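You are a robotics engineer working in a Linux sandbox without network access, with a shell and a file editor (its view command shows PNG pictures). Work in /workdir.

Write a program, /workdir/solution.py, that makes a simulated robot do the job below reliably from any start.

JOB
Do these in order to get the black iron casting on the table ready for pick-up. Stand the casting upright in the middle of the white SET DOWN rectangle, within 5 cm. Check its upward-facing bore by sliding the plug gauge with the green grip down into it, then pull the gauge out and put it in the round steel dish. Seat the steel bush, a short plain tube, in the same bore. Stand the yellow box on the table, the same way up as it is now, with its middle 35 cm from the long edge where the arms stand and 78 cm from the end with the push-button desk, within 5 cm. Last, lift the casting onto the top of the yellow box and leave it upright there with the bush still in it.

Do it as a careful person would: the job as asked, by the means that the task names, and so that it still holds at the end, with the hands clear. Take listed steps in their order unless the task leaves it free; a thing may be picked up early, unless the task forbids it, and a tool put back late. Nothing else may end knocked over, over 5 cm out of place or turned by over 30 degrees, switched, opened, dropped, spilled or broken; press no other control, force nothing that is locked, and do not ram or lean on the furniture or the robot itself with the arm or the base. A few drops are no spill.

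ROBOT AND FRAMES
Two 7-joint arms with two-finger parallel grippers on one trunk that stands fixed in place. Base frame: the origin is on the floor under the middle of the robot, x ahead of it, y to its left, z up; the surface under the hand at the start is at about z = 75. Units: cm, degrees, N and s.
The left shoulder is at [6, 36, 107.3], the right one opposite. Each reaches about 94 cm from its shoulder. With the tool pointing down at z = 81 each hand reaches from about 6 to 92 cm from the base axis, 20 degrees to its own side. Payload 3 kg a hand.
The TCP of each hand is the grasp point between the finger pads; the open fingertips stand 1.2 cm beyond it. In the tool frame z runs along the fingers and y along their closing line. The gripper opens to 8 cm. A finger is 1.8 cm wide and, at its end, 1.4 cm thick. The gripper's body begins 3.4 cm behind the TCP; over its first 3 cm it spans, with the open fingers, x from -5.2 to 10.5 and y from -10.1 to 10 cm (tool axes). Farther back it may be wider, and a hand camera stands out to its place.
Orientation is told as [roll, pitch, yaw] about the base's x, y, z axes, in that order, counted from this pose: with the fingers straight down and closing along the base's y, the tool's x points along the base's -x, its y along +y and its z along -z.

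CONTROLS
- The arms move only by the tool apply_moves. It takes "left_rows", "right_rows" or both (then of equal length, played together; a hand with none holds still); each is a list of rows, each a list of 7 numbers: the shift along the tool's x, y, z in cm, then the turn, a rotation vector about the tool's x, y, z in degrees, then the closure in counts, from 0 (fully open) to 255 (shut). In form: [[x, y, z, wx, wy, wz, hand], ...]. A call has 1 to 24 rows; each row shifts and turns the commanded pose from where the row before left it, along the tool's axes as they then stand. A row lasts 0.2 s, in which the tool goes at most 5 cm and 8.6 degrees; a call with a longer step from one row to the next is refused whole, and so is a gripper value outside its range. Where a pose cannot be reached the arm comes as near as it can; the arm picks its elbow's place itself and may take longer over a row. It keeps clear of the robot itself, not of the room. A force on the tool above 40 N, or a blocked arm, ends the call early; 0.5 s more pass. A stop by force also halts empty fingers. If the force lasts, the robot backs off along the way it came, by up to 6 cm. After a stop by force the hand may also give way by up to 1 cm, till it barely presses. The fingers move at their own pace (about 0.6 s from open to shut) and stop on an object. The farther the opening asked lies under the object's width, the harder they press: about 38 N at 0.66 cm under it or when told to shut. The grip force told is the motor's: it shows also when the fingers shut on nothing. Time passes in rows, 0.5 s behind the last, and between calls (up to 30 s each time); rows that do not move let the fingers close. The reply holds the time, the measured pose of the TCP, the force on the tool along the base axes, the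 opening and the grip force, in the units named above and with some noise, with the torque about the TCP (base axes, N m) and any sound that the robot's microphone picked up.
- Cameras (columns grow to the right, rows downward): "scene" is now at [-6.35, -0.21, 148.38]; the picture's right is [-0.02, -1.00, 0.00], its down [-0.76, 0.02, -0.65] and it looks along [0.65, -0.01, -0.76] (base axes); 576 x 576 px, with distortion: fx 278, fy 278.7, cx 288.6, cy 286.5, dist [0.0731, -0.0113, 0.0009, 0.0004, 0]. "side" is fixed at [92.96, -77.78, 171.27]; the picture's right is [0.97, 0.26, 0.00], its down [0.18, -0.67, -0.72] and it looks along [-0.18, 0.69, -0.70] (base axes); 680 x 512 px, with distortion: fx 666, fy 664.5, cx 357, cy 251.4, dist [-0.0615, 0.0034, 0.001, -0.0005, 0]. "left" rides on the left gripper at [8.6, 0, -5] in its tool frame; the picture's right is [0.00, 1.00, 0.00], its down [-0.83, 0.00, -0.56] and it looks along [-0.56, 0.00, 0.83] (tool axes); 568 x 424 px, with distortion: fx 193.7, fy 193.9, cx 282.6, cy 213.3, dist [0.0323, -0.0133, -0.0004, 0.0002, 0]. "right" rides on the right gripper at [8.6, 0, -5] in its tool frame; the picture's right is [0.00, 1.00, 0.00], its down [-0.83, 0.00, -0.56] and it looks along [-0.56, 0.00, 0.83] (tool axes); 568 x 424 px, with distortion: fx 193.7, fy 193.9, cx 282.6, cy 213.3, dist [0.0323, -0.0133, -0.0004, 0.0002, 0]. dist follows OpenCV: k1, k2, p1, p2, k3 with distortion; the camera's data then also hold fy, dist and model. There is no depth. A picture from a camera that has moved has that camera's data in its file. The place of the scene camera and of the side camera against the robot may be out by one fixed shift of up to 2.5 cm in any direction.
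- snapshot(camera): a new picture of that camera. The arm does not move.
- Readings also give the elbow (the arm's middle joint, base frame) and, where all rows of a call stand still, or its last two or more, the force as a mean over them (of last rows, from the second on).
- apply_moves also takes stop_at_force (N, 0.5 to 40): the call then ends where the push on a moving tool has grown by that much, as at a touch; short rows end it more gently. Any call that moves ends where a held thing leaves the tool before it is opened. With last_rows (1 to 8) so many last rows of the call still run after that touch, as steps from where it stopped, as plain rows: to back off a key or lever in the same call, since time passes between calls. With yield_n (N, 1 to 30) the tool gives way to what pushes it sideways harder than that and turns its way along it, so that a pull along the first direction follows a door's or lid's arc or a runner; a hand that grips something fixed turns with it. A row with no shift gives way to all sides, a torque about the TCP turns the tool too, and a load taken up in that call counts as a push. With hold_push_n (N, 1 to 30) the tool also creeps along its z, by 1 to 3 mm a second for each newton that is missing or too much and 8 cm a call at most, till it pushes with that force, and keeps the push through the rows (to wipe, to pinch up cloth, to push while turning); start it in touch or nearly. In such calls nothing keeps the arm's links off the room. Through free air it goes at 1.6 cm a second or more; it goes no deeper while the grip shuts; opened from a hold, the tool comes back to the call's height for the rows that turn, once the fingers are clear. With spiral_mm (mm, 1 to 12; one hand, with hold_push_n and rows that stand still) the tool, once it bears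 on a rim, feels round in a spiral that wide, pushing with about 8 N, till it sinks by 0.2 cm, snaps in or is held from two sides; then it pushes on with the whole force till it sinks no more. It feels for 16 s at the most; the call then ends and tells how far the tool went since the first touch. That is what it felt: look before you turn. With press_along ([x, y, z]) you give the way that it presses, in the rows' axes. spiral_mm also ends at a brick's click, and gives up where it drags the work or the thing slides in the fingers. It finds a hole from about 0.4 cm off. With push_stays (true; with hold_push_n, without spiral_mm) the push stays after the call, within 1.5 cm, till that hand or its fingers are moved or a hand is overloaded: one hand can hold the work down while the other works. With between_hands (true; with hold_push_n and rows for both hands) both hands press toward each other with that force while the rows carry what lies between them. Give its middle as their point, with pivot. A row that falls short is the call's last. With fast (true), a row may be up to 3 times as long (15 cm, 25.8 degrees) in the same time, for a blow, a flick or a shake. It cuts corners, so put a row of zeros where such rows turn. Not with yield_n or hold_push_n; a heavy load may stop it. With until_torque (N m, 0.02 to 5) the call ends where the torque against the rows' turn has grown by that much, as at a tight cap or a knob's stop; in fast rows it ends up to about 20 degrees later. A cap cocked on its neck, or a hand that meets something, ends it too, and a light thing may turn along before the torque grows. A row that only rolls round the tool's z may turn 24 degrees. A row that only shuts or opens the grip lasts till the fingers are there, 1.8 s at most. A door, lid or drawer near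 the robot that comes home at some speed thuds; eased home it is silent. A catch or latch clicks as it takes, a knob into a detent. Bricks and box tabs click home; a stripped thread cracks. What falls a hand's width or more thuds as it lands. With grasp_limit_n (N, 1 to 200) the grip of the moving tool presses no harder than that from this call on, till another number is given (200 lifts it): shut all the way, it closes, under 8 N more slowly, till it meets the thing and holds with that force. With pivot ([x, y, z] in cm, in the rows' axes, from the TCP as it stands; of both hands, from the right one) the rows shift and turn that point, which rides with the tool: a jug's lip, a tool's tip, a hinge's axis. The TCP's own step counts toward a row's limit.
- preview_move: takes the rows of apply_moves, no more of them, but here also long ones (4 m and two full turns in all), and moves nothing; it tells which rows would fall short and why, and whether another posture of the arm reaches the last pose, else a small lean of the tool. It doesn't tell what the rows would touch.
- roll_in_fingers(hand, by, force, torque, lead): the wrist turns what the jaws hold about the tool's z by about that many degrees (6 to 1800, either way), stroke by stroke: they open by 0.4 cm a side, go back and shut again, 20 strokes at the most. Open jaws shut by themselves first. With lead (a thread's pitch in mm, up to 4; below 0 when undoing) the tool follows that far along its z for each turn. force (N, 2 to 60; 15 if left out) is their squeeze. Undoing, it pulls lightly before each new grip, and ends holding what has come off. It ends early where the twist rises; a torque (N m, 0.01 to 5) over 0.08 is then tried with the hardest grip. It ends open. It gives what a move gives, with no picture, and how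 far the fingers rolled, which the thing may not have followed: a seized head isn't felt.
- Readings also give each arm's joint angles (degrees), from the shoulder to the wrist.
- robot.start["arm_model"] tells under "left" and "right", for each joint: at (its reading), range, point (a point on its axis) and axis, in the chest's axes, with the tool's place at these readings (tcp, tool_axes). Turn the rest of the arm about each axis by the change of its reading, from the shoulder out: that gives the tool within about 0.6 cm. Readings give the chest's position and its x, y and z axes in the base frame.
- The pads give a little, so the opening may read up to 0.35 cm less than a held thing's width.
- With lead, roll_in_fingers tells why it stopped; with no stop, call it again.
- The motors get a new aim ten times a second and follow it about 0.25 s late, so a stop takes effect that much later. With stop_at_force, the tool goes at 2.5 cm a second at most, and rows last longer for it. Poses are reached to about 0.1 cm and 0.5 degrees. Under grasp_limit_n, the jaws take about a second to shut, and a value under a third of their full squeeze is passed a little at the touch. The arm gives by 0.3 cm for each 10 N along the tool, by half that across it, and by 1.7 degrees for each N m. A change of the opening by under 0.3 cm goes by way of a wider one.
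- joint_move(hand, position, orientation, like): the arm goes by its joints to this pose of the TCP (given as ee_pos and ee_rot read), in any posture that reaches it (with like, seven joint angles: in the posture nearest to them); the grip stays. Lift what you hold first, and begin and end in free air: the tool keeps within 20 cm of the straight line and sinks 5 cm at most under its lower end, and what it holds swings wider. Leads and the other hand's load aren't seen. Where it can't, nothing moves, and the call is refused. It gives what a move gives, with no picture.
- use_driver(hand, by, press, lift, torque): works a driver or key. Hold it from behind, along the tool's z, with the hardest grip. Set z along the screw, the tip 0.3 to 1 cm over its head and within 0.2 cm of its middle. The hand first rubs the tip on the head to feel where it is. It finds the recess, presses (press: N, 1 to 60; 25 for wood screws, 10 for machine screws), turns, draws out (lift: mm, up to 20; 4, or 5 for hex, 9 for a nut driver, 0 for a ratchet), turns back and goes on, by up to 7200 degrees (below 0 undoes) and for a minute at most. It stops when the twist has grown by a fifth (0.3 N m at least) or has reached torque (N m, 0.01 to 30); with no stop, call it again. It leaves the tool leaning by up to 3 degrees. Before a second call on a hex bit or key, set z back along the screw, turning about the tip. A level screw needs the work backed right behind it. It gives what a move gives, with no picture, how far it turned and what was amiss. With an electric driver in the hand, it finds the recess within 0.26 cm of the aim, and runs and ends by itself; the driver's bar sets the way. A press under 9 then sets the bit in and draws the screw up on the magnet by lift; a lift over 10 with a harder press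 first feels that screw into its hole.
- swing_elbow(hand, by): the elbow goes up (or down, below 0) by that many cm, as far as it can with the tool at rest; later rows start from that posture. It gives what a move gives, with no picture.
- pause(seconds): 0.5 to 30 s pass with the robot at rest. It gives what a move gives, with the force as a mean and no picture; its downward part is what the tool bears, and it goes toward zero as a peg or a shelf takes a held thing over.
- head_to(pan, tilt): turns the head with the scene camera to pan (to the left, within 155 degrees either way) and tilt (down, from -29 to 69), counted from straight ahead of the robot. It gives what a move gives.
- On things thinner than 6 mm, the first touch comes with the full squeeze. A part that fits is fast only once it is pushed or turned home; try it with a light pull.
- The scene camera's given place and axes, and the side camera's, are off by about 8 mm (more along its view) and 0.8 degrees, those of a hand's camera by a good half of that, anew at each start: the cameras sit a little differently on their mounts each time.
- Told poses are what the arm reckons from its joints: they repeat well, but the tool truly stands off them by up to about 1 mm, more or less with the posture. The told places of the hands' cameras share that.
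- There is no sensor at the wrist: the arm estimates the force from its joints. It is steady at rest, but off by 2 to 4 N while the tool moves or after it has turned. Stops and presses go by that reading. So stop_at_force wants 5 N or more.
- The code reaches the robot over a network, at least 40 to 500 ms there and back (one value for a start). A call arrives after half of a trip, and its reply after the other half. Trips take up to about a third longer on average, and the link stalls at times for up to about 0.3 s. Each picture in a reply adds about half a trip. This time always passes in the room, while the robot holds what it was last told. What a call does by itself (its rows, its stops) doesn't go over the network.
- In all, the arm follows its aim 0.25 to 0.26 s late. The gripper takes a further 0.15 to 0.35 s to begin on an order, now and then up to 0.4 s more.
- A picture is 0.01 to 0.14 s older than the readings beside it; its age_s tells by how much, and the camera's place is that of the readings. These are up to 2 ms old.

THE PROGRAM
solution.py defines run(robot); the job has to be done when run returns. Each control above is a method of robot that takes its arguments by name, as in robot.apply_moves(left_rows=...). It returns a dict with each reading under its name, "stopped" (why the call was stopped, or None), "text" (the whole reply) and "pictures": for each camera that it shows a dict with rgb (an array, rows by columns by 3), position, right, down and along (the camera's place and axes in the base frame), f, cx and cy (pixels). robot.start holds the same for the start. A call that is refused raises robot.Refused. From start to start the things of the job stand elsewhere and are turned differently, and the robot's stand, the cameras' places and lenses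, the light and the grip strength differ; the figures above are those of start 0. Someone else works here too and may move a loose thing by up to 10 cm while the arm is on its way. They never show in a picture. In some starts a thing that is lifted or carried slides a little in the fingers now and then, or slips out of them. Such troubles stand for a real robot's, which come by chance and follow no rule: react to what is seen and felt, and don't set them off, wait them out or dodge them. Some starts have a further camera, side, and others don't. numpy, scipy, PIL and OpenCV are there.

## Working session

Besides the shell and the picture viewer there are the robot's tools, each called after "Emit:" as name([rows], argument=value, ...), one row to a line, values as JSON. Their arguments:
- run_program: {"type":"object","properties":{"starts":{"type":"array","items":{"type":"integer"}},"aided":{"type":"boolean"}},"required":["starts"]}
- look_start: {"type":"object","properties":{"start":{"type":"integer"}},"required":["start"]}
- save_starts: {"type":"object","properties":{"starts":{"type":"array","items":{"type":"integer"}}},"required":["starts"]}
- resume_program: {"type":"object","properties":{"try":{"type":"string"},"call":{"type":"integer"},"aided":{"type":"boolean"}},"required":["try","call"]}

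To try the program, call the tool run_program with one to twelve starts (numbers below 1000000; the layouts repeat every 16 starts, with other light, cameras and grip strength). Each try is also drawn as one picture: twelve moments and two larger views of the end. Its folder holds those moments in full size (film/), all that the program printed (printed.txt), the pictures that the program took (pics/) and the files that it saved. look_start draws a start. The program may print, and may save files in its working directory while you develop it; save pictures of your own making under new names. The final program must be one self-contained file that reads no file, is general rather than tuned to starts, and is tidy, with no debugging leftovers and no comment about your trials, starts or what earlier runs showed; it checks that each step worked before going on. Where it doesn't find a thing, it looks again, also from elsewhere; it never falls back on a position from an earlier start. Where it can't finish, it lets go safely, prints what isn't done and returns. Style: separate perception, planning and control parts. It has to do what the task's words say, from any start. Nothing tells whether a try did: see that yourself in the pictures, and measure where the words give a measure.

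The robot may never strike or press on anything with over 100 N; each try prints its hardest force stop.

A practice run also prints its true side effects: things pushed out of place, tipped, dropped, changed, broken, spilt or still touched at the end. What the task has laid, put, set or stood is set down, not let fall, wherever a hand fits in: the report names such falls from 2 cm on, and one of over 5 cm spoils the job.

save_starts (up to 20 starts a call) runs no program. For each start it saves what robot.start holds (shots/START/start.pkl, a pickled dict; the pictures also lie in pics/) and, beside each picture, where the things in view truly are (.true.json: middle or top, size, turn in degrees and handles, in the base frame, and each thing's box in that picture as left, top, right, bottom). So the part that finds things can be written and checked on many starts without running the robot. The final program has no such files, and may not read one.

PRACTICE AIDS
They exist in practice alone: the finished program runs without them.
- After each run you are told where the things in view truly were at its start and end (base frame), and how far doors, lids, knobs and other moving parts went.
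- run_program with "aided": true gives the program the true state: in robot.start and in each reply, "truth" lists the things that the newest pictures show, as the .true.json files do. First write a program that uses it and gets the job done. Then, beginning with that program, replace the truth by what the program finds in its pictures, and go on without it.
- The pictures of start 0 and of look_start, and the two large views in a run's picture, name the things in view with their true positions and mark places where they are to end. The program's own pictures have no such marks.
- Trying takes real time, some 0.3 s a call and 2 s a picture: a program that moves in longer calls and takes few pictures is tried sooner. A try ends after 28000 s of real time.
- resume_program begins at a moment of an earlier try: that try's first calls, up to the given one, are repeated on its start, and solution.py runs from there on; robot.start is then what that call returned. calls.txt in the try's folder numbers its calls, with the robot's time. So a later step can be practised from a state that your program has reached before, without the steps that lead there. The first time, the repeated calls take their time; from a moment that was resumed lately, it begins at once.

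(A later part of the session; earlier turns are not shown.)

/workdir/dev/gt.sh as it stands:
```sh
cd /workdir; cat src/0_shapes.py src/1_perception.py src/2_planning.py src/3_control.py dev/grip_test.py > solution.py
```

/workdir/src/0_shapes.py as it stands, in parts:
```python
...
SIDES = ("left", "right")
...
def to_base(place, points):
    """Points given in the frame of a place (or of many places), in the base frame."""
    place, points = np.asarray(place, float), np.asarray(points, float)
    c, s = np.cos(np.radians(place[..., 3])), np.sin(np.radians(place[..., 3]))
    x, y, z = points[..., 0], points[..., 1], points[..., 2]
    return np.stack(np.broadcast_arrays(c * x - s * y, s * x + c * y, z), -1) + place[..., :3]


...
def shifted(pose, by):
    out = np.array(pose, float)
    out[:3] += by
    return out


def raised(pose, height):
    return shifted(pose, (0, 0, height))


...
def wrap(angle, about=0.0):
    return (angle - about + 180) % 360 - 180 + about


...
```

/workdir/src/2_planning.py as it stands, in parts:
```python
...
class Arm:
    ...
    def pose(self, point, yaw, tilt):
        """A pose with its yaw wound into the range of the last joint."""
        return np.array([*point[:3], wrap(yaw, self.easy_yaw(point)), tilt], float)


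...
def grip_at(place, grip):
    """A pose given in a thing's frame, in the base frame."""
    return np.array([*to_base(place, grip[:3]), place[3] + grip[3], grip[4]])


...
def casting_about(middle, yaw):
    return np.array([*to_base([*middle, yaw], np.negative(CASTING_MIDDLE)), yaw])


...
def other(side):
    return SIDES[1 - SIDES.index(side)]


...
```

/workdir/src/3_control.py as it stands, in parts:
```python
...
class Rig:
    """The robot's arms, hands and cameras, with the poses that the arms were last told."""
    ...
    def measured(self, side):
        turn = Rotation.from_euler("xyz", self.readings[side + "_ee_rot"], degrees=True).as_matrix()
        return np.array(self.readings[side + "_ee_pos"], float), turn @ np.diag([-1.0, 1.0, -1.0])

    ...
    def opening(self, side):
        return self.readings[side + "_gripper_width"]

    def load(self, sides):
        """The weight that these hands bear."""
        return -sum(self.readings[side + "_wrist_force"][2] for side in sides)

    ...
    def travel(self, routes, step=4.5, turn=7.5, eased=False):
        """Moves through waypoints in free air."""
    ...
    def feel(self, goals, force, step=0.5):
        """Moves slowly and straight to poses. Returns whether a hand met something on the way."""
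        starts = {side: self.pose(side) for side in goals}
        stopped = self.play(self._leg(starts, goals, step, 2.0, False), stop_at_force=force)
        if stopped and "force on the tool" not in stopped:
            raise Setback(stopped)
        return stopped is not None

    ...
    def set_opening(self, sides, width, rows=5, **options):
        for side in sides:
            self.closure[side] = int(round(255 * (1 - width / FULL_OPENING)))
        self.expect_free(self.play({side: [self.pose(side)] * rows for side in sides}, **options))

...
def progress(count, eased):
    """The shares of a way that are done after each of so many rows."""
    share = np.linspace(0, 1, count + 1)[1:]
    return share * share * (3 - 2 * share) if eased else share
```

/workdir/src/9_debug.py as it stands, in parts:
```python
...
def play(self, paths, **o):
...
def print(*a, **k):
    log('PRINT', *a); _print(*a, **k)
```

```bash
cd /workdir; cat src/3_control.py
```

```text
# ======================================================================================================
# Control
# ======================================================================================================

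FULL_OPENING = 8.0


class Rig:
    """The robot's arms, hands and cameras, with the poses that the arms were last told."""

    def __init__(self, robot):
        self.robot, self.readings = robot, robot.start
        self.aim = {side: self.measured(side) for side in SIDES}
        self.yaw = {side: self.readings[side + "_ee_rot"][2] for side in SIDES}
        self.closure = dict.fromkeys(SIDES, 0)

    # ---- readings ----

    def measured(self, side):
        turn = Rotation.from_euler("xyz", self.readings[side + "_ee_rot"], degrees=True).as_matrix()
        return np.array(self.readings[side + "_ee_pos"], float), turn @ np.diag([-1.0, 1.0, -1.0])

    def pose(self, side):
        point, axes = self.aim[side]
        yaw = wrap(np.degrees(np.arctan2(-axes[0, 1], axes[1, 1])), self.yaw[side])
        return np.array([*point, yaw, np.degrees(np.arctan2(-axes[2, 0], -axes[2, 2]))])

    def joints(self, side):
        return np.array(self.readings[side + "_joint angles"], float)

    def opening(self, side):
        return self.readings[side + "_gripper_width"]

    def load(self, sides):
        """The weight that these hands bear."""
        return -sum(self.readings[side + "_wrist_force"][2] for side in sides)

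    def holds(self, side, width):
        """Whether the fingers press on something of about this width."""
        return abs(self.opening(side) - width) < 0.45 and self.readings[side + "_finger_force"] > 8

    def picture(self, camera):
        return self.robot.snapshot(camera=camera)["pictures"][camera]

    # ---- motion ----

    def turn_head(self, pan, tilt):
        self.readings = self.robot.head_to(pan=pan, tilt=tilt)

    def _rows(self, side, poses):
        point, axes = self.aim[side]
        rows = []
        for pose in poses:
            turned = attitude(pose)
            row = [*axes.T @ (pose[:3] - point), *Rotation.from_matrix(axes.T @ turned).as_rotvec(degrees=True)]
            rows.append([float(value) for value in row] + [self.closure[side]])
            point, axes = pose[:3], turned
        return rows

    def play(self, paths, **options):
        """Moves hands through poses, one a row. Returns why they stopped on the way, or None."""
        for first in range(0, len(next(iter(paths.values()))), 24):
            part = {side: np.asarray(poses)[first:first + 24] for side, poses in paths.items()}
            rows = {side + "_rows": self._rows(side, poses) for side, poses in part.items()}
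            self.readings = self.robot.apply_moves(**rows, **options)
            stopped = self.readings["stopped"]
            for side, poses in part.items():
                point, axes = self.measured(side)
                self.aim[side], self.yaw[side] = (poses[-1, :3], attitude(poses[-1])), poses[-1, 3]
                if "hold_push_n" in options or "now the measured one" in self.readings["text"]:
                    self.aim[side] = point, axes
                    self.yaw[side] = poses[np.linalg.norm(attitude(poses) - axes, axis=(1, 2)).argmin(), 3]
                elif stopped:
                    self.aim[side] = point, self.aim[side][1]
                elif np.linalg.norm(point - poses[-1, :3]) > 1.5:
                    stopped = f"the {side} hand fell short"
            if stopped:
                return stopped
        return None

    def _leg(self, starts, goals, step, turn, eased):
        count = max(max(np.linalg.norm(goals[side][:3] - starts[side][:3]) / step,
                        np.linalg.norm(goals[side][3:] - starts[side][3:]) / turn) for side in goals)
        shares = progress(int(np.ceil(count * (1.55 if eased else 1) + 1e-6)), eased)
        return {side: starts[side] + (goals[side] - starts[side]) * shares[:, None] for side in goals}

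    def travel(self, routes, step=4.5, turn=7.5, eased=False):
        """Moves through waypoints in free air."""
        starts, legs = {side: self.pose(side) for side in routes}, []
        for poses in zip(*routes.values()):
            goals = dict(zip(routes, poses))
            if any(np.abs(goals[side] - starts[side]).max() > 0.02 for side in goals):
                legs.append(self._leg(starts, goals, step, turn, eased))
                starts = goals
        if legs:
            self.expect_free(self.play({side: np.vstack([leg[side] for leg in legs]) for side in routes}))

    @staticmethod
    def expect_free(stopped):
        if stopped:
            raise Setback(stopped)

    def shift(self, sides, by, **how):
        self.travel({side: [shifted(self.pose(side), by)] for side in sides}, **how)

    def feel(self, goals, force, step=0.5):
        """Moves slowly and straight to poses. Returns whether a hand met something on the way."""
        starts = {side: self.pose(side) for side in goals}
        stopped = self.play(self._leg(starts, goals, step, 2.0, False), stop_at_force=force)
        if stopped and "force on the tool" not in stopped:
            raise Setback(stopped)
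        return stopped is not None

    def trim(self, side, pose, reach=0.0):
        """Takes out the level error of the point that hangs this far under the TCP, as the readings tell it."""
        point, axes = self.measured(side)
        down = np.array([0, 0, -reach])
        error = pose[:3] + down - (point + axes @ attitude(pose).T @ down)
        if np.hypot(*error[:2]) > 0.03:
            self.shift([side], (error[0], error[1], 0))

    def set_opening(self, sides, width, rows=5, **options):
        for side in sides:
            self.closure[side] = int(round(255 * (1 - width / FULL_OPENING)))
        self.expect_free(self.play({side: [self.pose(side)] * rows for side in sides}, **options))

    def close_gently(self, sides):
        """Shuts the fingers slowly on something heavy, and lets the hands go to where it centres them."""
        for limit in (7, 200):
            self.set_opening(sides, 0, rows=8, grasp_limit_n=limit)
            centred = {}
            for side in sides:
                across, off = self.aim[side][1][:, 1], self.measured(side)[0] - self.aim[side][0]
                centred[side] = [shifted(self.pose(side), across * (across @ off))]
            self.travel(centred)

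    def search_hole(self, side, force=8, spiral=5):
        """Presses straight down and feels round till what the hand holds sinks into a hole."""
        pose = self.pose(side)
        down = [float(value) for value in -attitude(pose)[2]]
        stopped = self.play({side: [pose] * 12}, hold_push_n=force, spiral_mm=spiral, press_along=down)
        if stopped and "left the tool" in stopped:
            raise Setback(stopped)

    def swing(self, side, pose, posture):
        """Goes by the joints to a pose, in a posture. Returns whether the robot found a way."""
        try:
            self.readings = self.robot.joint_move(
                hand=side, position=[float(value) for value in pose[:3]],
                orientation=[0.0, float(-pose[4]), float(wrap(pose[3]))], like=[float(angle) for angle in posture])
        except self.robot.Refused:
            return False
        self.aim[side], self.yaw[side] = (pose[:3], attitude(pose)), pose[3]
        if self.readings["stopped"]:
            self.aim[side] = self.measured(side)
            raise Setback(self.readings["stopped"])
        return True

    def in_reach(self, routes):
        """Asks the robot whether its arms can follow these waypoints without meeting each other."""
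        routes = {side: np.array([self.pose(side), *route]) for side, route in routes.items()}
        counts = 1 + np.max([np.abs(np.diff(route[:, 3])) for route in routes.values()], 0).astype(int) // 100
        rows = {side + "_rows": self._rows(side, subdivide(route[None], counts)[0]) for side, route in routes.items()}
        return "fall short" not in self.robot.preview_move(**rows)["text"]


def progress(count, eased):
    """The shares of a way that are done after each of so many rows."""
    share = np.linspace(0, 1, count + 1)[1:]
    return share * share * (3 - 2 * share) if eased else share
```

```bash
cd /workdir; sed -n 1,330p src/4_job.py
```

```text
# ======================================================================================================
# The job
# ======================================================================================================

# Poses for the survey: x and y from the middle of the rectangle, yaw and tilt.
SURVEY = {"left": [(-14, 3, 70, 0), (-14, 0, 0, -10), (-8, -2, -90, 0), (-5, -5, -165, 0)],
          "right": [(-14, -18, -45, 0), (-16, -22, 10, -5), (-10, -20, 90, 0), (-8, -15, 165, 0)]}
SURVEY_SHIFTS = [(0, 0, 0, 0), (4, -14, -35, 0), (-8, 7, 35, 0)]
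HEAD_POSES = [(-15, 55), (10, 48), (25, 42)]
VIEWS = {"box": (30, 22), "gauge": (24, 36)}  # for a close look: the distance, and the least slant from the vertical
HEIGHTS = {"box": BOX_TOP, "casting": BORE_TOP, "dish": DISH_RIM, "gauge": 8.0, "bush": 5.2}
ATTEMPTS, STEPS = 4, 26


class Job:
    def __init__(self, robot):
        self.rig = Rig(robot)
        self.eyes = Eyes(self.rig)
        self.places = {}
        self.planner = Planner(self.rig, self.places)
        self.box_goal = None
        self.surveyed = False  # whether the places are fresh from a survey
        self.misses = 0  # how many surveys have missed something
        self.checked = False  # whether the gauge has been down the bore
        self.held = None  # the hold on the peg that is in a hand
        self.unsettled = set()  # the pegs that were picked up and have not been set down by a hand since
        self.lifted = None  # while the casting is in the air: the grips on it, where it stood and where it goes
        self.exits = {}  # for each hand that is at a thing: how wide it opens, and its way out from a pose

    # ---- getting about ----

    def confirmed(self, side, ways):
        """The best of some ways that the robot itself finds in reach, or None."""
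        return next((way for way in ways[:8] if self.rig.in_reach({side: way.route[1:]})), None)

    def go(self, side, ways):
        way = self.confirmed(side, ways)
        if way:
            self.rig.travel({side: way.route})
        return way

    def park(self, *sides):
        rig, arms = self.rig, self.planner.arms
        for attempt in range(ATTEMPTS + 2):
            ways = {side: self.planner.ways_to_rest(side) for side in sides
                    if np.abs(rig.joints(side) - arms[side].rest).max() > 10}
            if not ways:
                return
            for side in sorted(ways, key=lambda side: cheapest(ways[side])):
                if self.go(side, ways[side]) or (attempt and rig.pose(side)[2] > CRUISE - 6):
                    if rig.swing(side, PARKED[side], arms[side].rest):
                        break
            else:
                rig.play({side: [drawn_back(rig.pose(side), way) for way in (2, 4, 6)] for side in ways})
        raise Setback("an arm finds no way back to its rest")

    def leave(self):
        """Opens the hands that are at a thing and takes them clear of it."""
        exits, self.exits, self.held = self.exits, {}, None
        if exits:
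            self.rig.set_opening(list(exits), max(opening for opening, _ in exits.values()), grasp_limit_n=200)
            self.rig.travel({side: way_out(self.rig.pose(side)) for side, (_, way_out) in exits.items()},
                            step=2.5, eased=True)

    # ---- looking ----

    def find_area(self):
        """Finds the rectangle roughly, with the head's camera. After a miss, the arms clear its view and it turns."""
        if self.misses:
            self.park(*SIDES)
            self.rig.turn_head(*HEAD_POSES[self.misses % len(HEAD_POSES)])
        area = self.eyes.rough_area()
        if area is None:
            self.misses += 1
            raise Setback("the SET DOWN rectangle is not to be seen")
        return area

    def survey_views(self, side):
        """Pictures of the table from one hand. After a survey that missed something, they are from elsewhere."""
        arm, views = self.planner.arms[side], []
        self.park(*SIDES)
        for dx, dy, yaw, tilt in np.add(SURVEY[side], SURVEY_SHIFTS[self.misses % len(SURVEY_SHIFTS)]):
            out = self.places["area"][:2] + (dx, dy) - arm.shoulder[:2]
            point = arm.shoulder[:2] + out * min(1, 68 / np.linalg.norm(out))
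            if self.go(side, self.planner.ways_to(side, arm.pose([*point, CRUISE], yaw, tilt))):
                views.append(self.eyes.take(side))
        return views

    def close_views(self, name, place, side):
        """Pictures from two sides of a place where a thing may be."""
        point, views, yaw = raised(place, 2 if lying(place) else HEIGHTS[name])[:3], [], None
        self.park(other(side))
        for _ in range(2):
            way = self.go(side, self.planner.viewpoints(side, point, *VIEWS.get(name, (24, 22)), yaw))
            if way:
                views.append(self.eyes.take(side))
                yaw = way.route[-1][3]
        return views

    def seek(self, name, views):
        """Notes the place of a thing. While the views leave a doubt, it adds close ones of where the thing may be."""
        surplus, place = self.eyes.search(name, views, self.places)
        known, looks = self.places.get(name), []
        for suspect in (known, place, self.places["casting"] if name == "bush" else None):
            if surplus < BEYOND_DOUBT and suspect is not None and all(apart(suspect, spot) > 6 for spot, _ in looks):
                looks.append((suspect, self.close_views(name, suspect, "left" if suspect[1] > 0 else "right")))
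                views += looks[-1][1]
                surplus, place = self.eyes.search(name, views, self.places)
        if surplus < 0:
            place = None if known is None else self.eyes.find_again(name, looks[0][1], self.places)
            if place is None or apart(place, known) > 1:
                self.misses += 1
                raise Setback(f"the {name} is not to be seen")
        self.places[name] = place

    def survey(self):
        """Looks over the table with both hands and notes the places of all things."""
        if self.box_goal is None:
            self.places["area"] = self.find_area()
        views = self.survey_views("left") + self.survey_views("right")
        if not views:
            self.misses += 1
            raise Setback("the hands get no view of the table")
        if self.box_goal is None:
            area = self.eyes.calibrate(views, self.places["area"])
            if area is None:
                self.misses += 1
                raise Setback("the hands' cameras do not show the SET DOWN rectangle")
            self.places["area"] = area
            self.box_goal = to_base(self.eyes.table_corner(views, area), (BOX_FROM_EDGE, -BOX_FROM_END, 0))[:2]
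        for name in HEIGHTS:
            self.seek(name, views)
        self.surveyed = True

    def note(self, name, views, may_miss=False):
        place = self.eyes.find_again(name, views, self.places)
        if place is not None:
            self.planner.note(name, place)
        elif not may_miss:
            raise Setback(f"the {name} is not where it was")

    def look(self, name, side):
        self.note(name, self.close_views(name, self.places[name], side))

    def glance(self, name, side):
        """Looks at a thing from where the hand is. Notes its place and tells whether it has stayed there.

        From so near, too little may show of the box to tell; the fingers then feel whether it is there.
        """
        before, view = self.places[name], self.eyes.take(side)
        if self.held:
            view.hide(in_base(self.rig.pose(side), self.held.rims(0.4)))
        self.note(name, [view], may_miss=name == "box")
        place = self.places[name]
        is_round = name not in ("casting", "box") and not lying(place)
        place[3] = before[3] if is_round else wrap(place[3], before[3])
        return np.linalg.norm(place[:3] - before[:3]) < 1.0 and abs(place[3] - before[3]) < (12 if lying(place) else 5)

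    # ---- the casting ----

    def clear_way(self, spots):
        """Puts aside what hinders the casting's way to one of some spots. Returns the carries that nothing blocks."""
        self.park(*SIDES)
        carries = self.planner.workable(spots)
        if carries and carries[0].blockers:
            for name in carries[0].blockers:
                self.put_aside(name, self.planner.places_aside(name, carries[0]))
            self.park(*SIDES)
            carries = self.planner.casting_carries(spots)
        return [carry for carry in carries if not carry.blockers]

    def put_aside(self, name, places):
        for place in places[:6]:
            if name == "box":
                self.look(name, "right")
                return self.draw(name, place)
            self.places["spot"] = place
            if lying(self.places[name]) or self.planner.errands(name, ["spot"]):
                return self.stand(name, "spot")
        raise Setback(f"the {name} is in the way, and there is no place for it")

    def draw_into_the_open(self, spots):
        goal = self.planner.open_place(spots) if self.places["casting"][2] == TABLE else None
        if goal is None:
            raise Setback("the two hands cannot carry the casting there")
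        self.draw("casting", goal)

    def enter_carry(self, carries):
        """Swings the arms to the start of the first carry that the robot finds in reach, and returns it; or None."""
        for carry in carries[:10]:
            routes, order = carry.routes(self.places["casting"]), self.planner.entry_order(carry)
            if order and all(self.rig.swing(side, routes[side][0], carry.postures[side]) for side in order):
                if self.rig.in_reach(routes):
                    return carry
            self.park(*SIDES)
        return None

    def reach_walls(self, carry):
        """Brings the open hands down over the walls. Returns whether the casting has stayed in its place."""
        rig = self.rig
        rig.set_opening(SIDES, WALL_OPENING)
        rig.travel({side: route[:3] for side, route in carry.routes(self.places["casting"]).items()})
        self.exits = dict.fromkeys(SIDES, (WALL_OPENING, lambda pose: [drawn_back(pose, 8)]))
        for height in (HOVER - 4, 0):
            seen = {}
            for side in SIDES:
                if not self.glance("casting", side):
                    return False
                seen[side] = self.places["casting"]
            self.planner.note("casting", (seen["left"] + seen["right"]) / 2)
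            poses = {side: grip_at(seen[side], carry.grips[side]) for side in SIDES}
            rig.travel({side: [np.array([*pose[:2], rig.pose(side)[2], *pose[3:]])] for side, pose in poses.items()})
            self.exits = dict.fromkeys(SIDES, (WALL_OPENING - 0.5, off_wall))
            if rig.feel({side: raised(pose, height) for side, pose in poses.items()}, 9):
                raise Setback("a hand met something on its way down to the casting")
        return True

    def carry_casting(self, spots):
        rig = self.rig
        for _ in range(ATTEMPTS):
            carry = self.enter_carry(self.clear_way(spots))
            if carry is None:
                self.draw_into_the_open(spots)
            elif self.reach_walls(carry):
                break
            self.leave()
        else:
            raise Setback("the two hands do not get at the casting")
        rig.close_gently(SIDES)
        if not all(rig.holds(side, WALL) for side in SIDES):
            raise Setback("the fingers missed the casting's walls")
        start = self.places["casting"]
        grips = {side: np.array([*to_local(start, rig.pose(side)[:3]), rig.pose(side)[3] - start[3], grip[4]])
                 for side, grip in carry.grips.items()}
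        self.lifted = grips, start, carry.goal
        self.move_casting(raised(start, 3), 0.7)
        if rig.load(SIDES) < 0.6 * CASTING_WEIGHT:
            raise Setback("the casting did not come up")
        self.move_casting(raised(start, carry.height - start[2]))
        self.move_casting(raised(carry.goal, carry.height - carry.goal[2]))
        self.move_casting(raised(carry.goal, 2.8))
        self.lower_casting(4.3)
        self.planner.note("casting", carry.goal)
        self.leave()
        self.park(*SIDES)

    def move_casting(self, goal, step=2.4):
        rig, start, grips = self.rig, self.places["casting"], self.lifted[0]
        way = max(np.linalg.norm(goal[:3] - start[:3]) / step, abs(goal[3] - start[3]) / 6)
        stations = [casting_between(start, goal, share) for share in progress(int(np.ceil(1.5 * way + 0.01)), True)]
        stopped = rig.play({side: [grip_at(place, grip) for place in stations] for side, grip in grips.items()})
        self.planner.note("casting", min(stations[::-1], key=lambda place: sum(
            np.linalg.norm(grip_at(place, grip)[:3] - rig.pose(side)[:3]) for side, grip in grips.items())))
        rig.expect_free(stopped)
        if not all(rig.holds(side, WALL) for side in grips):
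            raise Setback("a hand has lost its grip on the casting")

    def lower_casting(self, depth, sides=SIDES):
        """Lowers the hands that hold the casting till its weight is off them."""
        rig = self.rig
        rig.feel({side: raised(rig.pose(side), -depth) for side in sides}, 8)
        for _ in range(28):
            if rig.load(sides) < 4 * len(sides):
                self.lifted = None
                return
            rig.shift(sides, (0, 0, -0.25), step=0.2)
        raise Setback("the casting found nothing to stand on")

    def rescue_casting(self):
        """Sets the casting down after trouble in the air, at the nearer end of its way, with the hands that have it."""
        rig, (grips, *ends), here = self.rig, self.lifted, self.places["casting"]
        holding = [side for side in SIDES if rig.holds(side, WALL)]
        if ends:
            self.lifted = ({side: grips[side] for side in holding},)
            if len(holding) == 1:
                rig.play({other(*holding): [drawn_back(rig.pose(other(*holding)), way) for way in (1, 3, 5, 6)]})
            if rig.load(holding) > 0.75 * CASTING_WEIGHT:
                end = min(ends, key=lambda end: apart(end, here) + 20 * (end[2] > TABLE and len(holding) == 1))
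                if apart(end, here) > 1:
                    self.move_casting(raised(end, max(0, here[2] - end[2])))
        if rig.load(holding) > 6:
            self.lower_casting(here[2] - TABLE + 1.5, holding)
        self.lifted = None

    def casting_to_area(self):
        middle = self.places["area"][:3]
        toward = self.planner.arms["right"].shoulder - middle
        toward = np.array([*toward[:2], 0]) / np.hypot(*toward[:2])
        self.carry_casting([(middle + off * toward, yaw + flip, off / 2 + abs(yaw - 90) / 100)
                            for off in (0, 2.5) for yaw in (60, 90, 120) for flip in (0, 180)])
        self.look("casting", "left")

    def casting_to_box(self):
        box = self.places["box"]
        along = to_base([0, 0, 0, box[3]], (0, 1, 0))
        along = along * np.sign(along @ (self.planner.arms["left"].shoulder - box[:3]))
        top = to_base(box, BOX_TOP_MIDDLE)
        self.carry_casting([(top + off * along, box[3] + 90 + turn + flip, off / 2 + abs(turn) / 30)
                            for off in (0, 2.5) for turn in (0, -30, 30, -60, 60, 90) for flip in (0, 180)])

    # ---- the gauge and the bush ----

    def reach_peg(self, hold, route):
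        """Brings the open hand down a route to a peg and shuts it. Returns whether the peg had stayed in its place."""
        rig, name, side, planned = self.rig, hold.name, hold.side, self.places[hold.name]
        opening, clear = hold.width + hold.play, 4.5 if lying(planned) else PEGS[name].pinch + 1.5
        rig.set_opening([side], opening)
        rig.travel({side: route[:-1]})
        grip = np.array([*to_local(planned, route[-1][:3]), route[-1][3] - planned[3], route[-1][4]])
        for height in (clear, 0):
            if not self.glance(name, side):
                self.leave()
                return False
            pose = grip_at(self.places[name], grip)
            self.exits = {side: (opening, lambda pose: [raised(pose, HOVER)])}
            if height:
                rig.travel({side: [raised(pose, HOVER), raised(pose, height)]}, step=3)
        rig.travel({side: [raised(pose, clear)]})
        rig.trim(side, raised(pose, clear))
        if rig.feel({side: raised(rig.pose(side), -clear)}, 8):
            raise Setback(f"the hand met something on its way down to the {name}")
        rig.set_opening([side], 0)
        if not rig.holds(side, hold.width):
            raise Setback(f"the fingers missed the {name}")
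        self.held, self.exits = hold, {side: (max(hold.width, PEGS[name].width) + 0.9, hold.way_out)}
        self.unsettled.add(name)
        rig.shift([side], (0, 0, 3 if planned[2] == TABLE else 5), step=0.9)
        return True
```

```bash
cd /workdir; sed -n 330,600p src/4_job.py; cat src/9_debug.py
```

```text
        return True

    def take(self, name, homes):
        """Takes a peg by its top, with the hand that can bring it to these homes. Returns the hold on it."""
        for _ in range(ATTEMPTS):
            if self.held:
                break
            self.park(*SIDES)
            if lying(self.places[name]):
                self.set_upright(name)
                continue
            for errand in self.planner.errands(name, homes):
                if self.rig.in_reach({errand.hold.side: [pose for way in errand.ways for pose in way.route[1:]]}):
                    self.reach_peg(errand.hold, errand.ways[0].route)
                    break
            else:
                raise Setback(f"no hand can take the {name} where it has to go")
        if not self.held:
            raise Setback(f"the {name} does not stay in its place")
        return self.held

    def set_upright(self, name):
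        spot = self.places.get("spot")
        plan = self.planner.righting(name)
        if plan:
            hold, way, self.places["spot"] = plan
            if self.reach_peg(hold, way.route):
                self.stand(name, "spot")
        else:
            self.lay_in_the_open(name)
        if spot is not None:
            self.places["spot"] = spot

    def lay_in_the_open(self, name):
        rig, plan = self.rig, self.planner.clearing(name)
        if not plan:
            raise Setback(f"the {name} lies where no hand can pick it up")
        hold, way, onward = plan
        if self.reach_peg(hold, way.route):
            rig.travel({hold.side: onward.route[1:]}, step=3, eased=True)
            rig.feel({hold.side: raised(onward.route[-1], -1.2)}, 5, step=0.2)
            self.leave()
            self.places[name][:3] = *onward.route[-1][:2], TABLE
            self.survey()

    def bring(self, home):
        """Brings the held peg to the entry of a home. Returns the lowest pose that the hand can have in there."""
        rig, hold = self.rig, self.held
        for _ in range(ATTEMPTS):
            way = self.confirmed(hold.side, self.planner.bring_peg(hold, home))
            if not way:
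                self.planner.failures.append((hold.name, hold.side))
                raise Setback(f"the hand cannot bring the {hold.name} to the {home}")
            rig.travel({hold.side: way.route[:4]}, step=4, eased=True)
            if not rig.holds(hold.side, hold.width):
                raise Setback(f"the {hold.name} has slipped out")
            if home == "spot" or self.glance(home, hold.side):
                entry = np.array([*self.places[home][:2], *way.route[3][2:]])
                rig.travel({hold.side: [entry]})
                rig.trim(hold.side, entry, hold.height)
                return raised(entry, hold.lowest(home) - ENTRIES[home])
        raise Setback(f"the {home} does not stay in its place")

    def slide_into_bore(self):
        """Slides the held peg down the bore, to the bottom or as far as the fingers can go with it.

        Where it stands on the rim, or leans and binds, the hand feels round for the bore's axis.
        """
        rig, hold, side = self.rig, self.held, self.held.side
        lowest = self.bring("casting")
        rim, left = BORE_TOP - hold.lowest("casting"), np.inf  # heights over the lowest pose
        rig.travel({side: [at_height(rig.pose(side), lowest[2] + rim + 1.2)]}, step=1)
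        for _ in range(2 * ATTEMPTS):
            rig.feel({side: at_height(rig.pose(side), lowest[2] - (0.6 if hold.name == "gauge" else 0))}, 9, step=0.2)
            before, left = left, rig.measured(side)[0][2] - lowest[2]
            if left > rim - 0.5 or left > max(0.4, before - 0.2):
                rig.search_hole(side)
                left = rig.measured(side)[0][2] - lowest[2]
            if left < 0.4 or before - 0.1 < left < 1.2:
                break
        if left > 1.2 or apart(rig.pose(side), lowest) > 1.5 or not rig.holds(side, hold.width):
            raise Setback(f"the {hold.name} did not go down into the bore")

    def reach_sunk_bush(self):
        """Brings a hand over the bush where it is too far down the bore to be taken. Returns the hold it would have."""
        self.park(*SIDES)
        for hold in (Hold.by_top("bush", side, 0) for side in SIDES):
            if self.go(hold.side, self.planner.take_peg(hold, 5)):
                return hold
        raise Setback("no hand reaches the bush in the bore")

    def push_home(self, hold):
        """Lets the bush go in the bore and pushes on it with the shut fingers, which feel how high it stands."""
        rig, side = self.rig, hold.side
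        seated = at_height(rig.pose(side), self.places["casting"][2] + BORE_BOTTOM + hold.height + PEGS["bush"].pinch)
        self.held, self.exits = None, {side: (0, lambda pose: [raised(pose, HOVER)])}
        rig.set_opening([side], hold.width + 0.9)
        rig.travel({side: [raised(seated, 2.5)]}, step=2)
        rig.set_opening([side], 0)
        if not rig.feel({side: raised(seated, -0.8)}, 9, step=0.2) or rig.measured(side)[0][2] > seated[2] + 0.4:
            raise Setback("the bush is not at the bottom of the bore")

    def let_go(self, name, home):
        self.leave()
        self.unsettled.discard(name)
        self.places[name] = raised(self.places[home], SEATS[home])

    def stand(self, name, home):
        """Stands a peg in the dish or on a spot of the table."""
        hold = self.take(name, [home])
        lowest = self.bring(home)
        if not self.rig.feel({hold.side: at_height(self.rig.pose(hold.side), lowest[2] - 1.2)}, 6, step=0.3):
            raise Setback(f"the {name} found nothing to stand on")
        self.let_go(name, home)
        self.look(name, hold.side)

    def check_bore(self):
        hold = self.take("gauge", ["casting", "dish"])
        self.slide_into_bore()
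        self.rig.shift([hold.side], (0, 0, 5), step=0.9)
        self.checked = True

    def gauge_to_dish(self):
        if self.is_in("gauge", "dish") and lying(self.places["gauge"]) and not self.planner.righting("gauge"):
            self.unsettled.discard("gauge")
        else:
            self.stand("gauge", "dish")

    def seat_bush(self):
        if self.is_in("bush", "casting") and self.places["bush"][2] < self.places["casting"][2] + BORE_TOP / 2:
            hold = self.reach_sunk_bush()
        else:
            hold = self.take("bush", ["casting"])
            self.slide_into_bore()
        self.push_home(hold)
        self.let_go("bush", "casting")

    # ---- drawing things over the table ----

    def reach_pinch(self, name, goal):
        """Brings an open hand near the pinch for drawing a thing to a place. Returns the hand, the grip and its width."""
        for _ in range(ATTEMPTS):
            self.park(*SIDES)
            slides = self.planner.slides(name, goal)[:8]
            way, side, grip, width = next((slide for slide in slides if self.confirmed(slide[1], slide[:1])), [None] * 4)
            if way is None:
                raise Setback(f"no hand can get hold of the {name}")
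            self.rig.set_opening([side], PINCH_OPENINGS[name])
            self.rig.travel({side: way.route[:4]})
            if self.glance(name, side):
                return side, grip, width
            if name == "casting":
                raise Setback("the casting is not where it was")
        raise Setback(f"the {name} does not stay in its place")

    def draw(self, name, goal):
        """Draws the box or the casting over the table with one hand."""
        rig = self.rig
        side, grip, width = self.reach_pinch(name, goal)
        hover, pose, *along, _ = drawing_route(name, grip, self.places[name], goal, rig.pose(side)[3])
        rig.travel({side: [hover, drawn_back(pose, 4.5)]}, step=3)
        self.exits = {side: (PINCH_OPENINGS[name], lambda pose: [drawn_back(pose, HOVER)])}
        if rig.feel({side: pose}, 7):
            raise Setback(f"the hand met something on its way to the {name}")
        rig.set_opening([side], 0)
        if not rig.holds(side, width):
            raise Setback(f"the fingers missed the {name}")
        rig.travel({side: along}, step=1.5, turn=3, eased=True)
        self.planner.note(name, np.array([*goal[:2], TABLE, self.places[name][3] + along[-1][3] - pose[3]]))
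        self.leave()
        self.park(*SIDES)
        self.look(name, "right" if name == "box" else side)

    def move_box(self):
        self.park(*SIDES)
        self.look("box", "right")
        self.draw("box", self.box_goal)

    # ---- the whole ----

    def is_in(self, name, home):
        return apart(self.places[name], self.places[home]) < (5.5 if home == "dish" else 1.2)

    def was_put_in(self, name, home):
        return self.is_in(name, home) and name not in self.unsettled

    def undone(self):
        """The steps that the known places still call for, in their order, each with what it is for."""
        middle, box = to_base(self.places["casting"], CASTING_MIDDLE), self.places["box"]
        on_box = middle[2] > TABLE + BOX_TOP / 2
        box_off = apart(box, self.box_goal) > TOLERANCE - 1.5
        calls = [
            (on_box and box_off or not self.checked and apart(middle, self.places["area"]) > TOLERANCE - 1,
             self.casting_to_area, "standing the casting in the rectangle"),
            (not self.checked, self.check_bore, "checking the bore"),
            (not self.was_put_in("gauge", "dish"), self.gauge_to_dish, "putting the gauge in the dish"),
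            (not self.was_put_in("bush", "casting"), self.seat_bush, "seating the bush"),
            (box_off, self.move_box, "standing the box in its place"),
            (not on_box, self.casting_to_box, "lifting the casting onto the box")]
        return [(step, purpose) for called, step, purpose in calls if called]

    def free_hands(self):
        """Sets down what the hands hold and takes them clear."""
        rig, hold = self.rig, self.held
        if self.lifted:
            self.rescue_casting()
        if hold and not rig.holds(hold.side, hold.width):
            self.places[hold.name] = np.array([*rig.pose(hold.side)[:2], TABLE, 0])
        elif hold:
            rig.shift([hold.side], (0, 0, max(0, TABLE + 6 + hold.height - rig.pose(hold.side)[2])), step=0.9)
            for _, self.places["spot"] in self.planner.free_places(hold.name, self.places[hold.name]):
                if self.planner.bring_peg(hold, "spot"):
                    return self.stand(hold.name, "spot")
            rig.feel({hold.side: at_height(rig.pose(hold.side), TABLE + hold.height - 1)}, 6)
        self.leave()

    def advance(self, troubled):
        """Takes the next step, after trouble from a fresh start. Returns whether all is done and has been seen so."""
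        if troubled:
            self.free_hands()
        if troubled or not self.places:
            self.survey()
        if self.undone():
            self.undone()[0][0]()
            self.surveyed = False
            return False
        if not self.surveyed:
            self.survey()
        self.park(*SIDES)
        return not self.undone()

    def give_up(self):
        for _ in range(ATTEMPTS):
            if self.attempt(self.free_hands) is not None and self.attempt(self.park, *SIDES) is not None:
                break
        if all(name in self.places for name in HEIGHTS):
            print("Not done:", "; ".join([purpose for _, purpose in self.undone()] or ["the last look at the result"]))
        else:
            print("Not done: the whole job, as its things were not all found")

    def attempt(self, step, *arguments):
        """What a step returns, as a truth value, or None if it met with a setback."""
        try:
            return bool(step(*arguments))
        except (Setback, self.rig.robot.Refused) as setback:
            print("Setback:", str(setback).split("\n")[0][:120])
            return None

    def do(self):
        done = False
        for _ in range(STEPS):
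            done = self.attempt(self.advance, done is None)
            if done:
                return print("The job is done.")
        self.give_up()


def run(robot):
    Job(robot).do()


# ---------------- practice only ----------------
import pickle, time, traceback
SHOTS, STEP, ARMS = [], [''], {}
np.set_printoptions(precision=2, suppress=True, linewidth=200)
_log = open('log.txt', 'w')
_print = print
def log(*a):
    _print(*a, file=_log, flush=True)

def _picture(self, camera):
    got = self.robot.snapshot(camera=camera)
    self.truth = got.get('truth')
    SHOTS.append(dict(cam=camera, pic=got['pictures'][camera], truth=self.truth, step=STEP[0], clock=self.readings['clock'], caller=[f.name for f in traceback.extract_stack()[-6:-1]],
                      pose=self.pose(camera) if camera in SIDES else None, opening=self.opening(camera) if camera in SIDES else None))
    return got['pictures'][camera]
Rig.picture = _picture

_play = Rig.play
def play(self, paths, **o):
    if not ARMS: ARMS.update({h: Arm(h, self.robot.start) for h in SIDES})
    pred = {h: ARMS[h].follow(self.joints(h), np.array([paths[h]]))[0][0, -1] for h in paths}
    s = _play(self, paths, **o); r = self.readings
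    for h in paths:
        if not s and np.abs(pred[h] - self.joints(h)).max() > 12: print('  POSTURE t%.0f' % r['clock'], STEP[0], h, np.round(pred[h]).astype(int), np.round(self.joints(h)).astype(int))
    log('   t%.0f' % r['clock'], traceback.extract_stack()[-2].name, *[(h[0], np.round(r[h + '_ee_pos'], 2).tolist(), np.round(self.pose(h)[3:]).tolist(), 'F', np.round(r[h + '_wrist_force']).astype(int).tolist(), 'w', r[h + '_gripper_width'], round(r[h + '_finger_force']), 'q', np.round(r[h + '_joint angles']).astype(int).tolist()) for h in paths], s or '')
    if s and 'as much as was asked' not in s and 'it sank' not in s: print('  STOP t%.0f' % r['clock'], STEP[0])
    return s
Rig.play = play

_swing = Rig.swing
def swing(self, side, pose, posture):
    q0, t0 = self.joints(side), self.readings['clock']
    if not _swing(self, side, pose, posture):
        print('  NOSWING', STEP[0], side); return False
    log('   t%.0f swing' % self.readings['clock'], side, pose, np.round(q0).astype(int), '->', np.round(self.joints(side)).astype(int), '%.1fs' % (self.readings['clock'] - t0))
    if np.abs(self.joints(side) - posture).max() > 15: print('  SWING', STEP[0], side, np.round(posture).astype(int), np.round(self.joints(side)).astype(int))
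    return True
Rig.swing = swing
_in_reach = Rig.in_reach
def in_reach(self, routes):
    r = _in_reach(self, routes)
    if not r: print('  NOREACH', STEP[0])
    return r
Rig.in_reach = in_reach

def _wrap(cls, name, show=None, loud=False):
    f = getattr(cls, name)
    def g(self, *a, **k):
        t = time.process_time()
        if loud: STEP[0] = name; log('STEP', name)
        r = f(self, *a, **k)
        log(name, [x for x in a if isinstance(x, (str, int, float))], '->', show(self, r) if show else r, '(%.1fs)' % (time.process_time() - t))
        return r
    setattr(cls, name, g)
for _n in ('survey', 'casting_to_area', 'check_bore', 'gauge_to_dish', 'seat_bush', 'move_box', 'casting_to_box'): _wrap(Job, _n, loud=True)
_wrap(Eyes, 'likeliest', lambda s, r: (round(float(r[0]), 2), r[1])); _wrap(Planner, 'errands', lambda s, r: [(round(float(e.cost), 1), e.hold.side, e.hold.tilt) for e in r]); _wrap(Planner, 'open_place'); _wrap(Planner, 'slides', lambda s, r: r and (round(float(r[0][0].cost), 1), r[0][1:]))
_wrap(Planner, 'righting', lambda s, r: r and (r[0], r[1].cost, r[1].route[-1], r[2])); _wrap(Job, 'confirmed', lambda s, r: r and (round(float(r.cost), 1), r.route[2:]))
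_wrap(Planner, 'casting_carries', lambda s, r: (len(r), r and r[0])); _wrap(Planner, 'places_aside', lambda s, r: r[:2])

_glance = Job.glance
def glance(self, name, side):
    before = self.places[name].copy(); r = _glance(self, name, side)
    if not r: print('  MOVED', STEP[0], name, before, '->', self.places[name], 't%.0f' % self.rig.readings['clock'])
    if self.held and self.rig.truth:
        for t in self.rig.truth:
            if t['name'].endswith(self.held.name):
                d = np.array(t['centre']) - self.rig.measured(side)[0]; d[2] += self.held.height - PEGS[self.held.name].length / 2
                log('held', t['name'], d, t['tilt'])
                if np.abs(d).max() > 0.5 or t['tilt'] > 1: print('  SLID', t['name'], d, t['tilt'])
    return r
Job.glance = glance
_put_aside = Job.put_aside
def put_aside(self, name, places):
    print('  aside', name, self.places[name], places[:1]); return _put_aside(self, name, places)
Job.put_aside = put_aside

_run = run
def run(robot):
    try:
        _run(robot)
    except Exception:
        log(traceback.format_exc()); _print('CRASH', traceback.format_exc()[-500:])
    finally:
        pickle.dump(SHOTS, open('shots.pkl', 'wb'))

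def print(*a, **k):
    log('PRINT', *a); _print(*a, **k)
```

```bash
cd /workdir; ls runs | tail -12; ls v | tail -30; cat runs/039*/printed.txt | head -30; cat dev/h1.py; cat dev/ed.py
```

```text
034_start101
034_start102
034_start103
034_start104
034_start105
034_start106
034_start107
035_start105
036_start105
037_start105
038_start105
039_start107
a.png
b.png
held.png
held2.png
lyg.png
mos.png
pole.png
side0.png
side1.png
side2.png
side3.png
(-0.3, 8.4, 28) (5, 4.2, 22) [(1.9, 28), (1.6, 30)] rise hands 2.26 2.18 mid 2.2 bore 2.2 tilt 1 low/tall 22 11 
(-0.3, 8.4, 28) (5, 4.2, 22) [(1.9, 18), (1.6, 19)] rise hands 1.86 1.79 mid 1.6 bore 1.7 tilt 2 low/tall 17 17 
(-0.3, 8.4, 28) (5, 4.2, 22) [(1.9, 19), (1.6, 18)] rise hands 2.13 1.31 mid 0.7 bore 1.0 tilt 5 low/tall 12 16 right hand): the force on the tool passed 
(-0.3, 8.4, 28) (5, 4.2, 22) [(1.9, 18), (1.6, 18)] rise hands 1.85 2.06 mid 1.6 bore 1.8 tilt 4 low/tall 16 19 
(-0.3, 8.4, 28) (5, 4.2, 22) [(1.9, 18), (1.6, 19)] rise hands 1.66 1.78 mid 1.5 bore 1.6 tilt 3 low/tall 15 17 
(-0.3, 8.4, 28) (5, 4.2, 22) [(1.9, 18), (1.6, 19)] rise hands 1.65 1.77 mid 1.5 bore 1.6 tilt 3 low/tall 19 16 
(-0.3, 8.4, 28) (5, 4.2, 22) [(1.9, 15), (1.6, 16)] rise hands 1.90 1.68 mid 0.6 bore 0.8 tilt 4 low/tall 14 18 
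(-0.3, 8.4, 28) (5, 4.2, 22) [(1.9, 13), (1.6, 13)] rise hands 2.23 2.02 mid 0.0 bore 0.0 tilt 0 low/tall 2 8 
from pe import *
class Robot:
    def __init__(s,n): s.start=pickle.load(open(f'/workdir/shots/{n%16}/start.pkl','rb'))
def planner(n,places):
    rig=S.Rig(Robot(n)); P=S.Planner(rig,{k:np.array(v,float) for k,v in places.items()}); rig.readings=dict(rig.readings)
    for h in S.SIDES:
        rig.readings[h+'_joint angles']=P.arms[h].rest; rig.aim[h]=(S.PARKED[h][:3],S.attitude(S.PARKED[h])); rig.yaw[h]=S.PARKED[h][3]
    return P
if __name__=='__main__':
  for n,pl in [(6,dict(area=[61,12,75,0],box=[73,-27.2,75,0],casting=[60.6,15.8,75,-90],dish=[34.1,26.5,75,0],gauge=[50.4,16,75,0],bush=[68.5,-4.2,75,0])),
             (5,dict(area=[61,22,75,0],box=[81.4,-34.9,75,180],casting=[60.6,25.4,75,-90],dish=[32.4,25.5,75,0],gauge=[33.9,-5.5,75,0],bush=[78.3,3,75,0]))]:
    P=planner(n,pl); print(n,P.arms['left'].limits.tolist())
    for tilt in (0,12,-12,24,-24,36,-36):
        for side in S.SIDES:
            h=S.Hold.by_top('gauge',side,tilt); ws=[P.take_peg(h),P.bring_peg(h,'casting'),P.bring_peg(h,'dish')]
            print(n,side,tilt,[(round(float(w[0].cost),1),int(w[0].route[3][3]),w[0].posture.round().astype(int).tolist()) if w else None for w in ws])
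def sub(p,a,b):
    p='/workdir/src/'+p; s=open(p).read(); assert s.count(a)==1,(p,a,s.count(a)); open(p,'w').write(s.replace(a,b))
H='0_shapes.py'; P='1_perception.py'; L='2_planning.py'; C='3_control.py'; J='4_job.py'
```

```bash
cd /workdir; ls runs/039_start107 runs/039_start107/film runs/039_start107/pics | head -60; cat > dev/grip_test.py <<'EOF'

def run(robot):
    rig=Rig(robot); rig.closure=dict.fromkeys(SIDES,134)
    def truth():
        T={}
        for cam in ('right','left'):
            T.update({t['name']:t for t in robot.snapshot(camera=cam).get('truth',[])})
            if 'bore' in T and 'iron casting' in T: break
        return T['iron casting'],T.get('bore')
    def place():
        c,b=truth(); p=casting_about([*c['centre'][:2],75],c['yaw'])
        return p
    def wrench():
        rig.readings=r=robot.pause(seconds=1.0)
        return {h:(np.array(r[h+'_ee_pos']),np.array(r[h+'_wrist_force']),np.array(r[h+'_torque'])) for h in SIDES}
    yaw0={h:rig.pose(h)[3] for h in SIDES}
    T=max(SIDES,key=lambda h:rig.pose(h)[2]); ORDER=(other(T),T)
    for tall,low,limit in CONFIGS:
        p=place(); poses={}
        for h,g in ((T,(tall[0],4.5,tall[1],0,tall[2])),(other(T),(low[0],-3.5,low[1],180,low[2]))):
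            q=grip_at(p,np.array(g,float)); q[3]=wrap(q[3],yaw0[h]); poses[h]=q
        try:
            rig.travel({h:[raised(poses[h],4)] for h in SIDES},step=1.5)
            if rig.feel(poses,9): print('met')
            w0=wrench()
            for lim in (7,limit):
                rig.set_opening(SIDES,0,rows=8,grasp_limit_n=lim)
                rig.travel({h:[shifted(rig.pose(h),rig.aim[h][1][:,1]*(rig.aim[h][1][:,1]@(rig.measured(h)[0]-rig.aim[h][0])))] for h in SIDES})
            z0={h:rig.measured(h)[0][2] for h in SIDES}; f0={h:rig.load([h]) for h in SIDES}; g=[(rig.opening(h),round(rig.readings[h+'_finger_force'])) for h in ORDER]
            s=rig.play({h:[raised(rig.pose(h),LIFT*d) for d in progress(8,True)] for h in SIDES})
            w1=wrench()
            r=rig.readings; c,b=truth()
            print(tall,low,g,'rise hands %.2f %.2f'%tuple(rig.measured(h)[0][2]-z0[h] for h in ORDER),'mid %.1f'%(c['centre'][2]-79.9),'bore %.1f'%(b['top'][2]-76.2) if b else '','tilt',c['tilt'],'low/tall %.0f %.0f'%tuple(rig.load([h])-f0[h] for h in ORDER),(s or '')[18:60])
            F=sum(w1[h][1]-w0[h][1] for h in SIDES); M=sum(np.cross((w1[h][0]-p[:3])/100,w1[h][1]-w0[h][1])+w1[h][2]-w0[h][2] for h in SIDES)
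            com=to_base([0,0,0,-p[3]],np.array([-M[1],M[0],0])/F[2]*100)
            print('    F',F.round(1),'com',com.round(2),*[(to_base([0,0,0,-p[3]],w1[h][1]-w0[h][1]).round(0).tolist(),to_base([0,0,0,-p[3]],w1[h][2]-w0[h][2]).round(2).tolist()) for h in ORDER])
            rig.feel({h:raised(rig.pose(h),-LIFT) for h in SIDES},12)
        except Setback as e: print(str(e)[:70])
        rig.set_opening(SIDES,3.6,grasp_limit_n=200)
        rig.travel({h:[raised(poses[h],4)] for h in SIDES},step=1.5)
LIFT=2.2
CONFIGS=[((-0.3,8.4,28),(5,4.2,22),200),((0.7,8.4,28),(5,4.2,22),200),((1.5,8.2,28),(5,4.2,22),200),((1.5,8.2,28),(4,4.2,22),200),((2.2,8.0,20),(5,4.2,28),200),((-0.3,8.4,28),(5,4.2,22),200)]
EOF
bash dev/gt.sh
```

```text
runs/039_start107:
calls.txt
film
film.png
pics
printed.txt
solution.py

runs/039_start107/film:
00_0s.png
01_19s.png
02_31s.png
03_54s.png
04_69s.png
05_90s.png
06_103s.png
07_121s.png
08_140s.png
09_165s.png
10_184s.png
11_218s.png

runs/039_start107/pics:
069_right.json
069_right.png
078_right.json
078_right.png
083_right.json
083_right.png
092_right.json
092_right.png
097_right.json
097_right.png
104_right.json
104_right.png
109_right.json
109_right.png
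117_right.json
117_right.png
122_right.json
122_right.png
130_right.json
130_right.png
135_right.json
135_right.png
143_right.json
143_right.png
148_right.json
148_right.png
156_right.json
156_right.png
160_right.json
160_right.png
168_right.json
168_right.png
```

Emit:
resume_program(try="034_start107", call=56, aided=true)

```text
start 107: the program crashed; ended at 201 s after 79 calls; force stops 1, the hardest at 40 N; side effects: casting is still touched; picture: runs/040_start107/film.png
truly, at the start (base frame, cm): iron casting middle [49.4, -5.0, 79.9], turned -96.0 degrees; fixture table set-down area top [61.0, 17.0, 75.0], turned -180.0 degrees; plug gauge middle [39.8, 5.9, 80.2], turned 63.0 degrees; bore top [49.4, -1.5, 76.2], turned -96.0 degrees; steel parts dish middle [33.2, 25.6, 77.1], turned 96.0 degrees; steel bush middle [76.1, 1.4, 77.6], turned -154.0 degrees; yellow box middle [73.0, -27.2, 85.8], turned 0.0 degrees; fixture table top [83.0, 3.0, 75.0], turned -180.0 degrees
truly, at the end (base frame, cm): iron casting middle [49.0, -4.9, 79.9], turned -96.0 degrees; fixture table set-down area top [61.0, 17.0, 75.0], turned -180.0 degrees; plug gauge middle [39.8, 5.9, 80.2], turned 63.0 degrees; bore top [49.0, -1.4, 76.2], turned -96.0 degrees; steel parts dish middle [33.2, 25.6, 77.1], turned 96.0 degrees; steel bush middle [76.1, 1.4, 77.6], turned -154.0 degrees; yellow box middle [73.0, -27.2, 85.8], turned 0.0 degrees; fixture table top [83.0, 3.0, 75.0], turned -180.0 degrees; washer middle [75.0, -12.7, 75.1], turned -180.0 degrees; spanner middle [83.5, -7.0, 75.4], turned -177.0 degrees; bush tray middle [82.5, 12.3, 76.1], turned -180.0 degrees; sponge middle [86.5, 0.3, 76.6]; marker pen middle [85.5, -12.2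, 75.9], turned 176.0 degrees; nut middle [97.0, -5.7, 75.4], turned -170.0 degrees
(-0.3, 8.4, 28) (5, 4.2, 22) [(1.9, 31), (1.6, 30)] rise hands 2.16 2.16 mid 2.2 bore 2.2 tilt 0 low/tall 18 13 
    F [ -1.8   2.5 -30.3] com [ 2.11 -0.79  0.  ] ([-5.0, -3.0, -18.0], [0.26, -0.55, -0.55]) ([2.0, 0.0, -12.0], [-0.2, 0.36, 0.39])
(0.7, 8.4, 28) (5, 4.2, 22) [(1.9, 28), (1.6, 31)] rise hands 2.15 2.14 mid 2.2 bore 2.2 tilt 0 low/tall 17 16 
    F [ -2.   -0.3 -32.8] com [3.87 0.48 0.  ] ([-0.0, -1.0, -16.0], [-0.19, -0.12, -0.16]) ([1.0, -1.0, -16.0], [-0.01, 0.38, 0.22])
(1.5, 8.2, 28) (5, 4.2, 22) [(1.9, 28), (1.6, 32)] rise hands 2.14 2.14 mid 2.2 bore 2.1 tilt 0 low/tall 18 16 
    F [  1.6   0.9 -38.1] com [2.3 1.7 0. ] ([1.0, -2.0, -19.0], [-0.05, 0.0, -0.04]) ([-2.0, 3.0, -20.0], [-0.2, -0.21, 0.12])
(1.5, 8.2, 28) (4, 4.2, 22) [(1.9, 28), (1.6, 31)] rise hands 2.18 2.17 mid 2.2 bore 2.2 tilt 1 low/tall 18 16 
    F [  1.1  -0.1 -32.1] com [4.35 1.52 0.  ] ([-2.0, -1.0, -18.0], [-0.32, -0.0, 0.07]) ([2.0, 2.0, -14.0], [-0.05, 0.37, 0.27])
(2.2, 8.0, 20) (5, 4.2, 28) [(1.9, 28), (1.6, 31)] rise hands 1.73 1.70 mid 1.7 bore 1.7 tilt 0 low/tall 16 16 
    F [  0.7   0.4 -33.8] com [2.69 2.   0.  ] ([3.0, -1.0, -16.0], [-0.11, -0.19, -0.34]) ([-3.0, 1.0, -18.0], [-0.27, 0.03, 0.07])
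(-0.3, 8.4, 28) (5, 4.2, 22) [(1.9, 28), (1.6, 30)] rise hands 2.13 2.21 mid 2.2 bore 2.2 tilt 1 low/tall 18 16 
    F [ -1.5  -2.6 -34.7] com [3.31 0.21 0.  ] ([-1.0, 0.0, -18.0], [-0.28, -0.16, -0.11]) ([3.0, -1.0, -16.0], [0.14, 0.11, 0.5])
Traceback (most recent call last):
  File "solution.py", line 1413, in run
    rig.set_opening(SIDES,3.6,grasp_limit_n=200)
    ~~~~~~~~~~~~~~~^^^^^^^^^^^^^^^^^^^^^^^^^^^^^
  File "solution.py", line 1328, in set_opening
    self.expect_free(self.play({side: [self.pose(side)] * rows for side in sides}, **options))
    ~~~~~~~~~~~~~~~~^^^^^^^^^^^^^^^^^^^^^^^^^^^^^^^^^^^^^^^^^^^^^^^^^^^^^^^^^^^^^^^^^^^^^^^^^^
  File "solution.py", line 1304, in expect_free
    raise Setback(stopped)
<run_path>.Setback: stopped in row 1 (right hand): the force on the tool passed its limit at 40 N (the readings are from after the stop); the commanded pose is now the measured one
```

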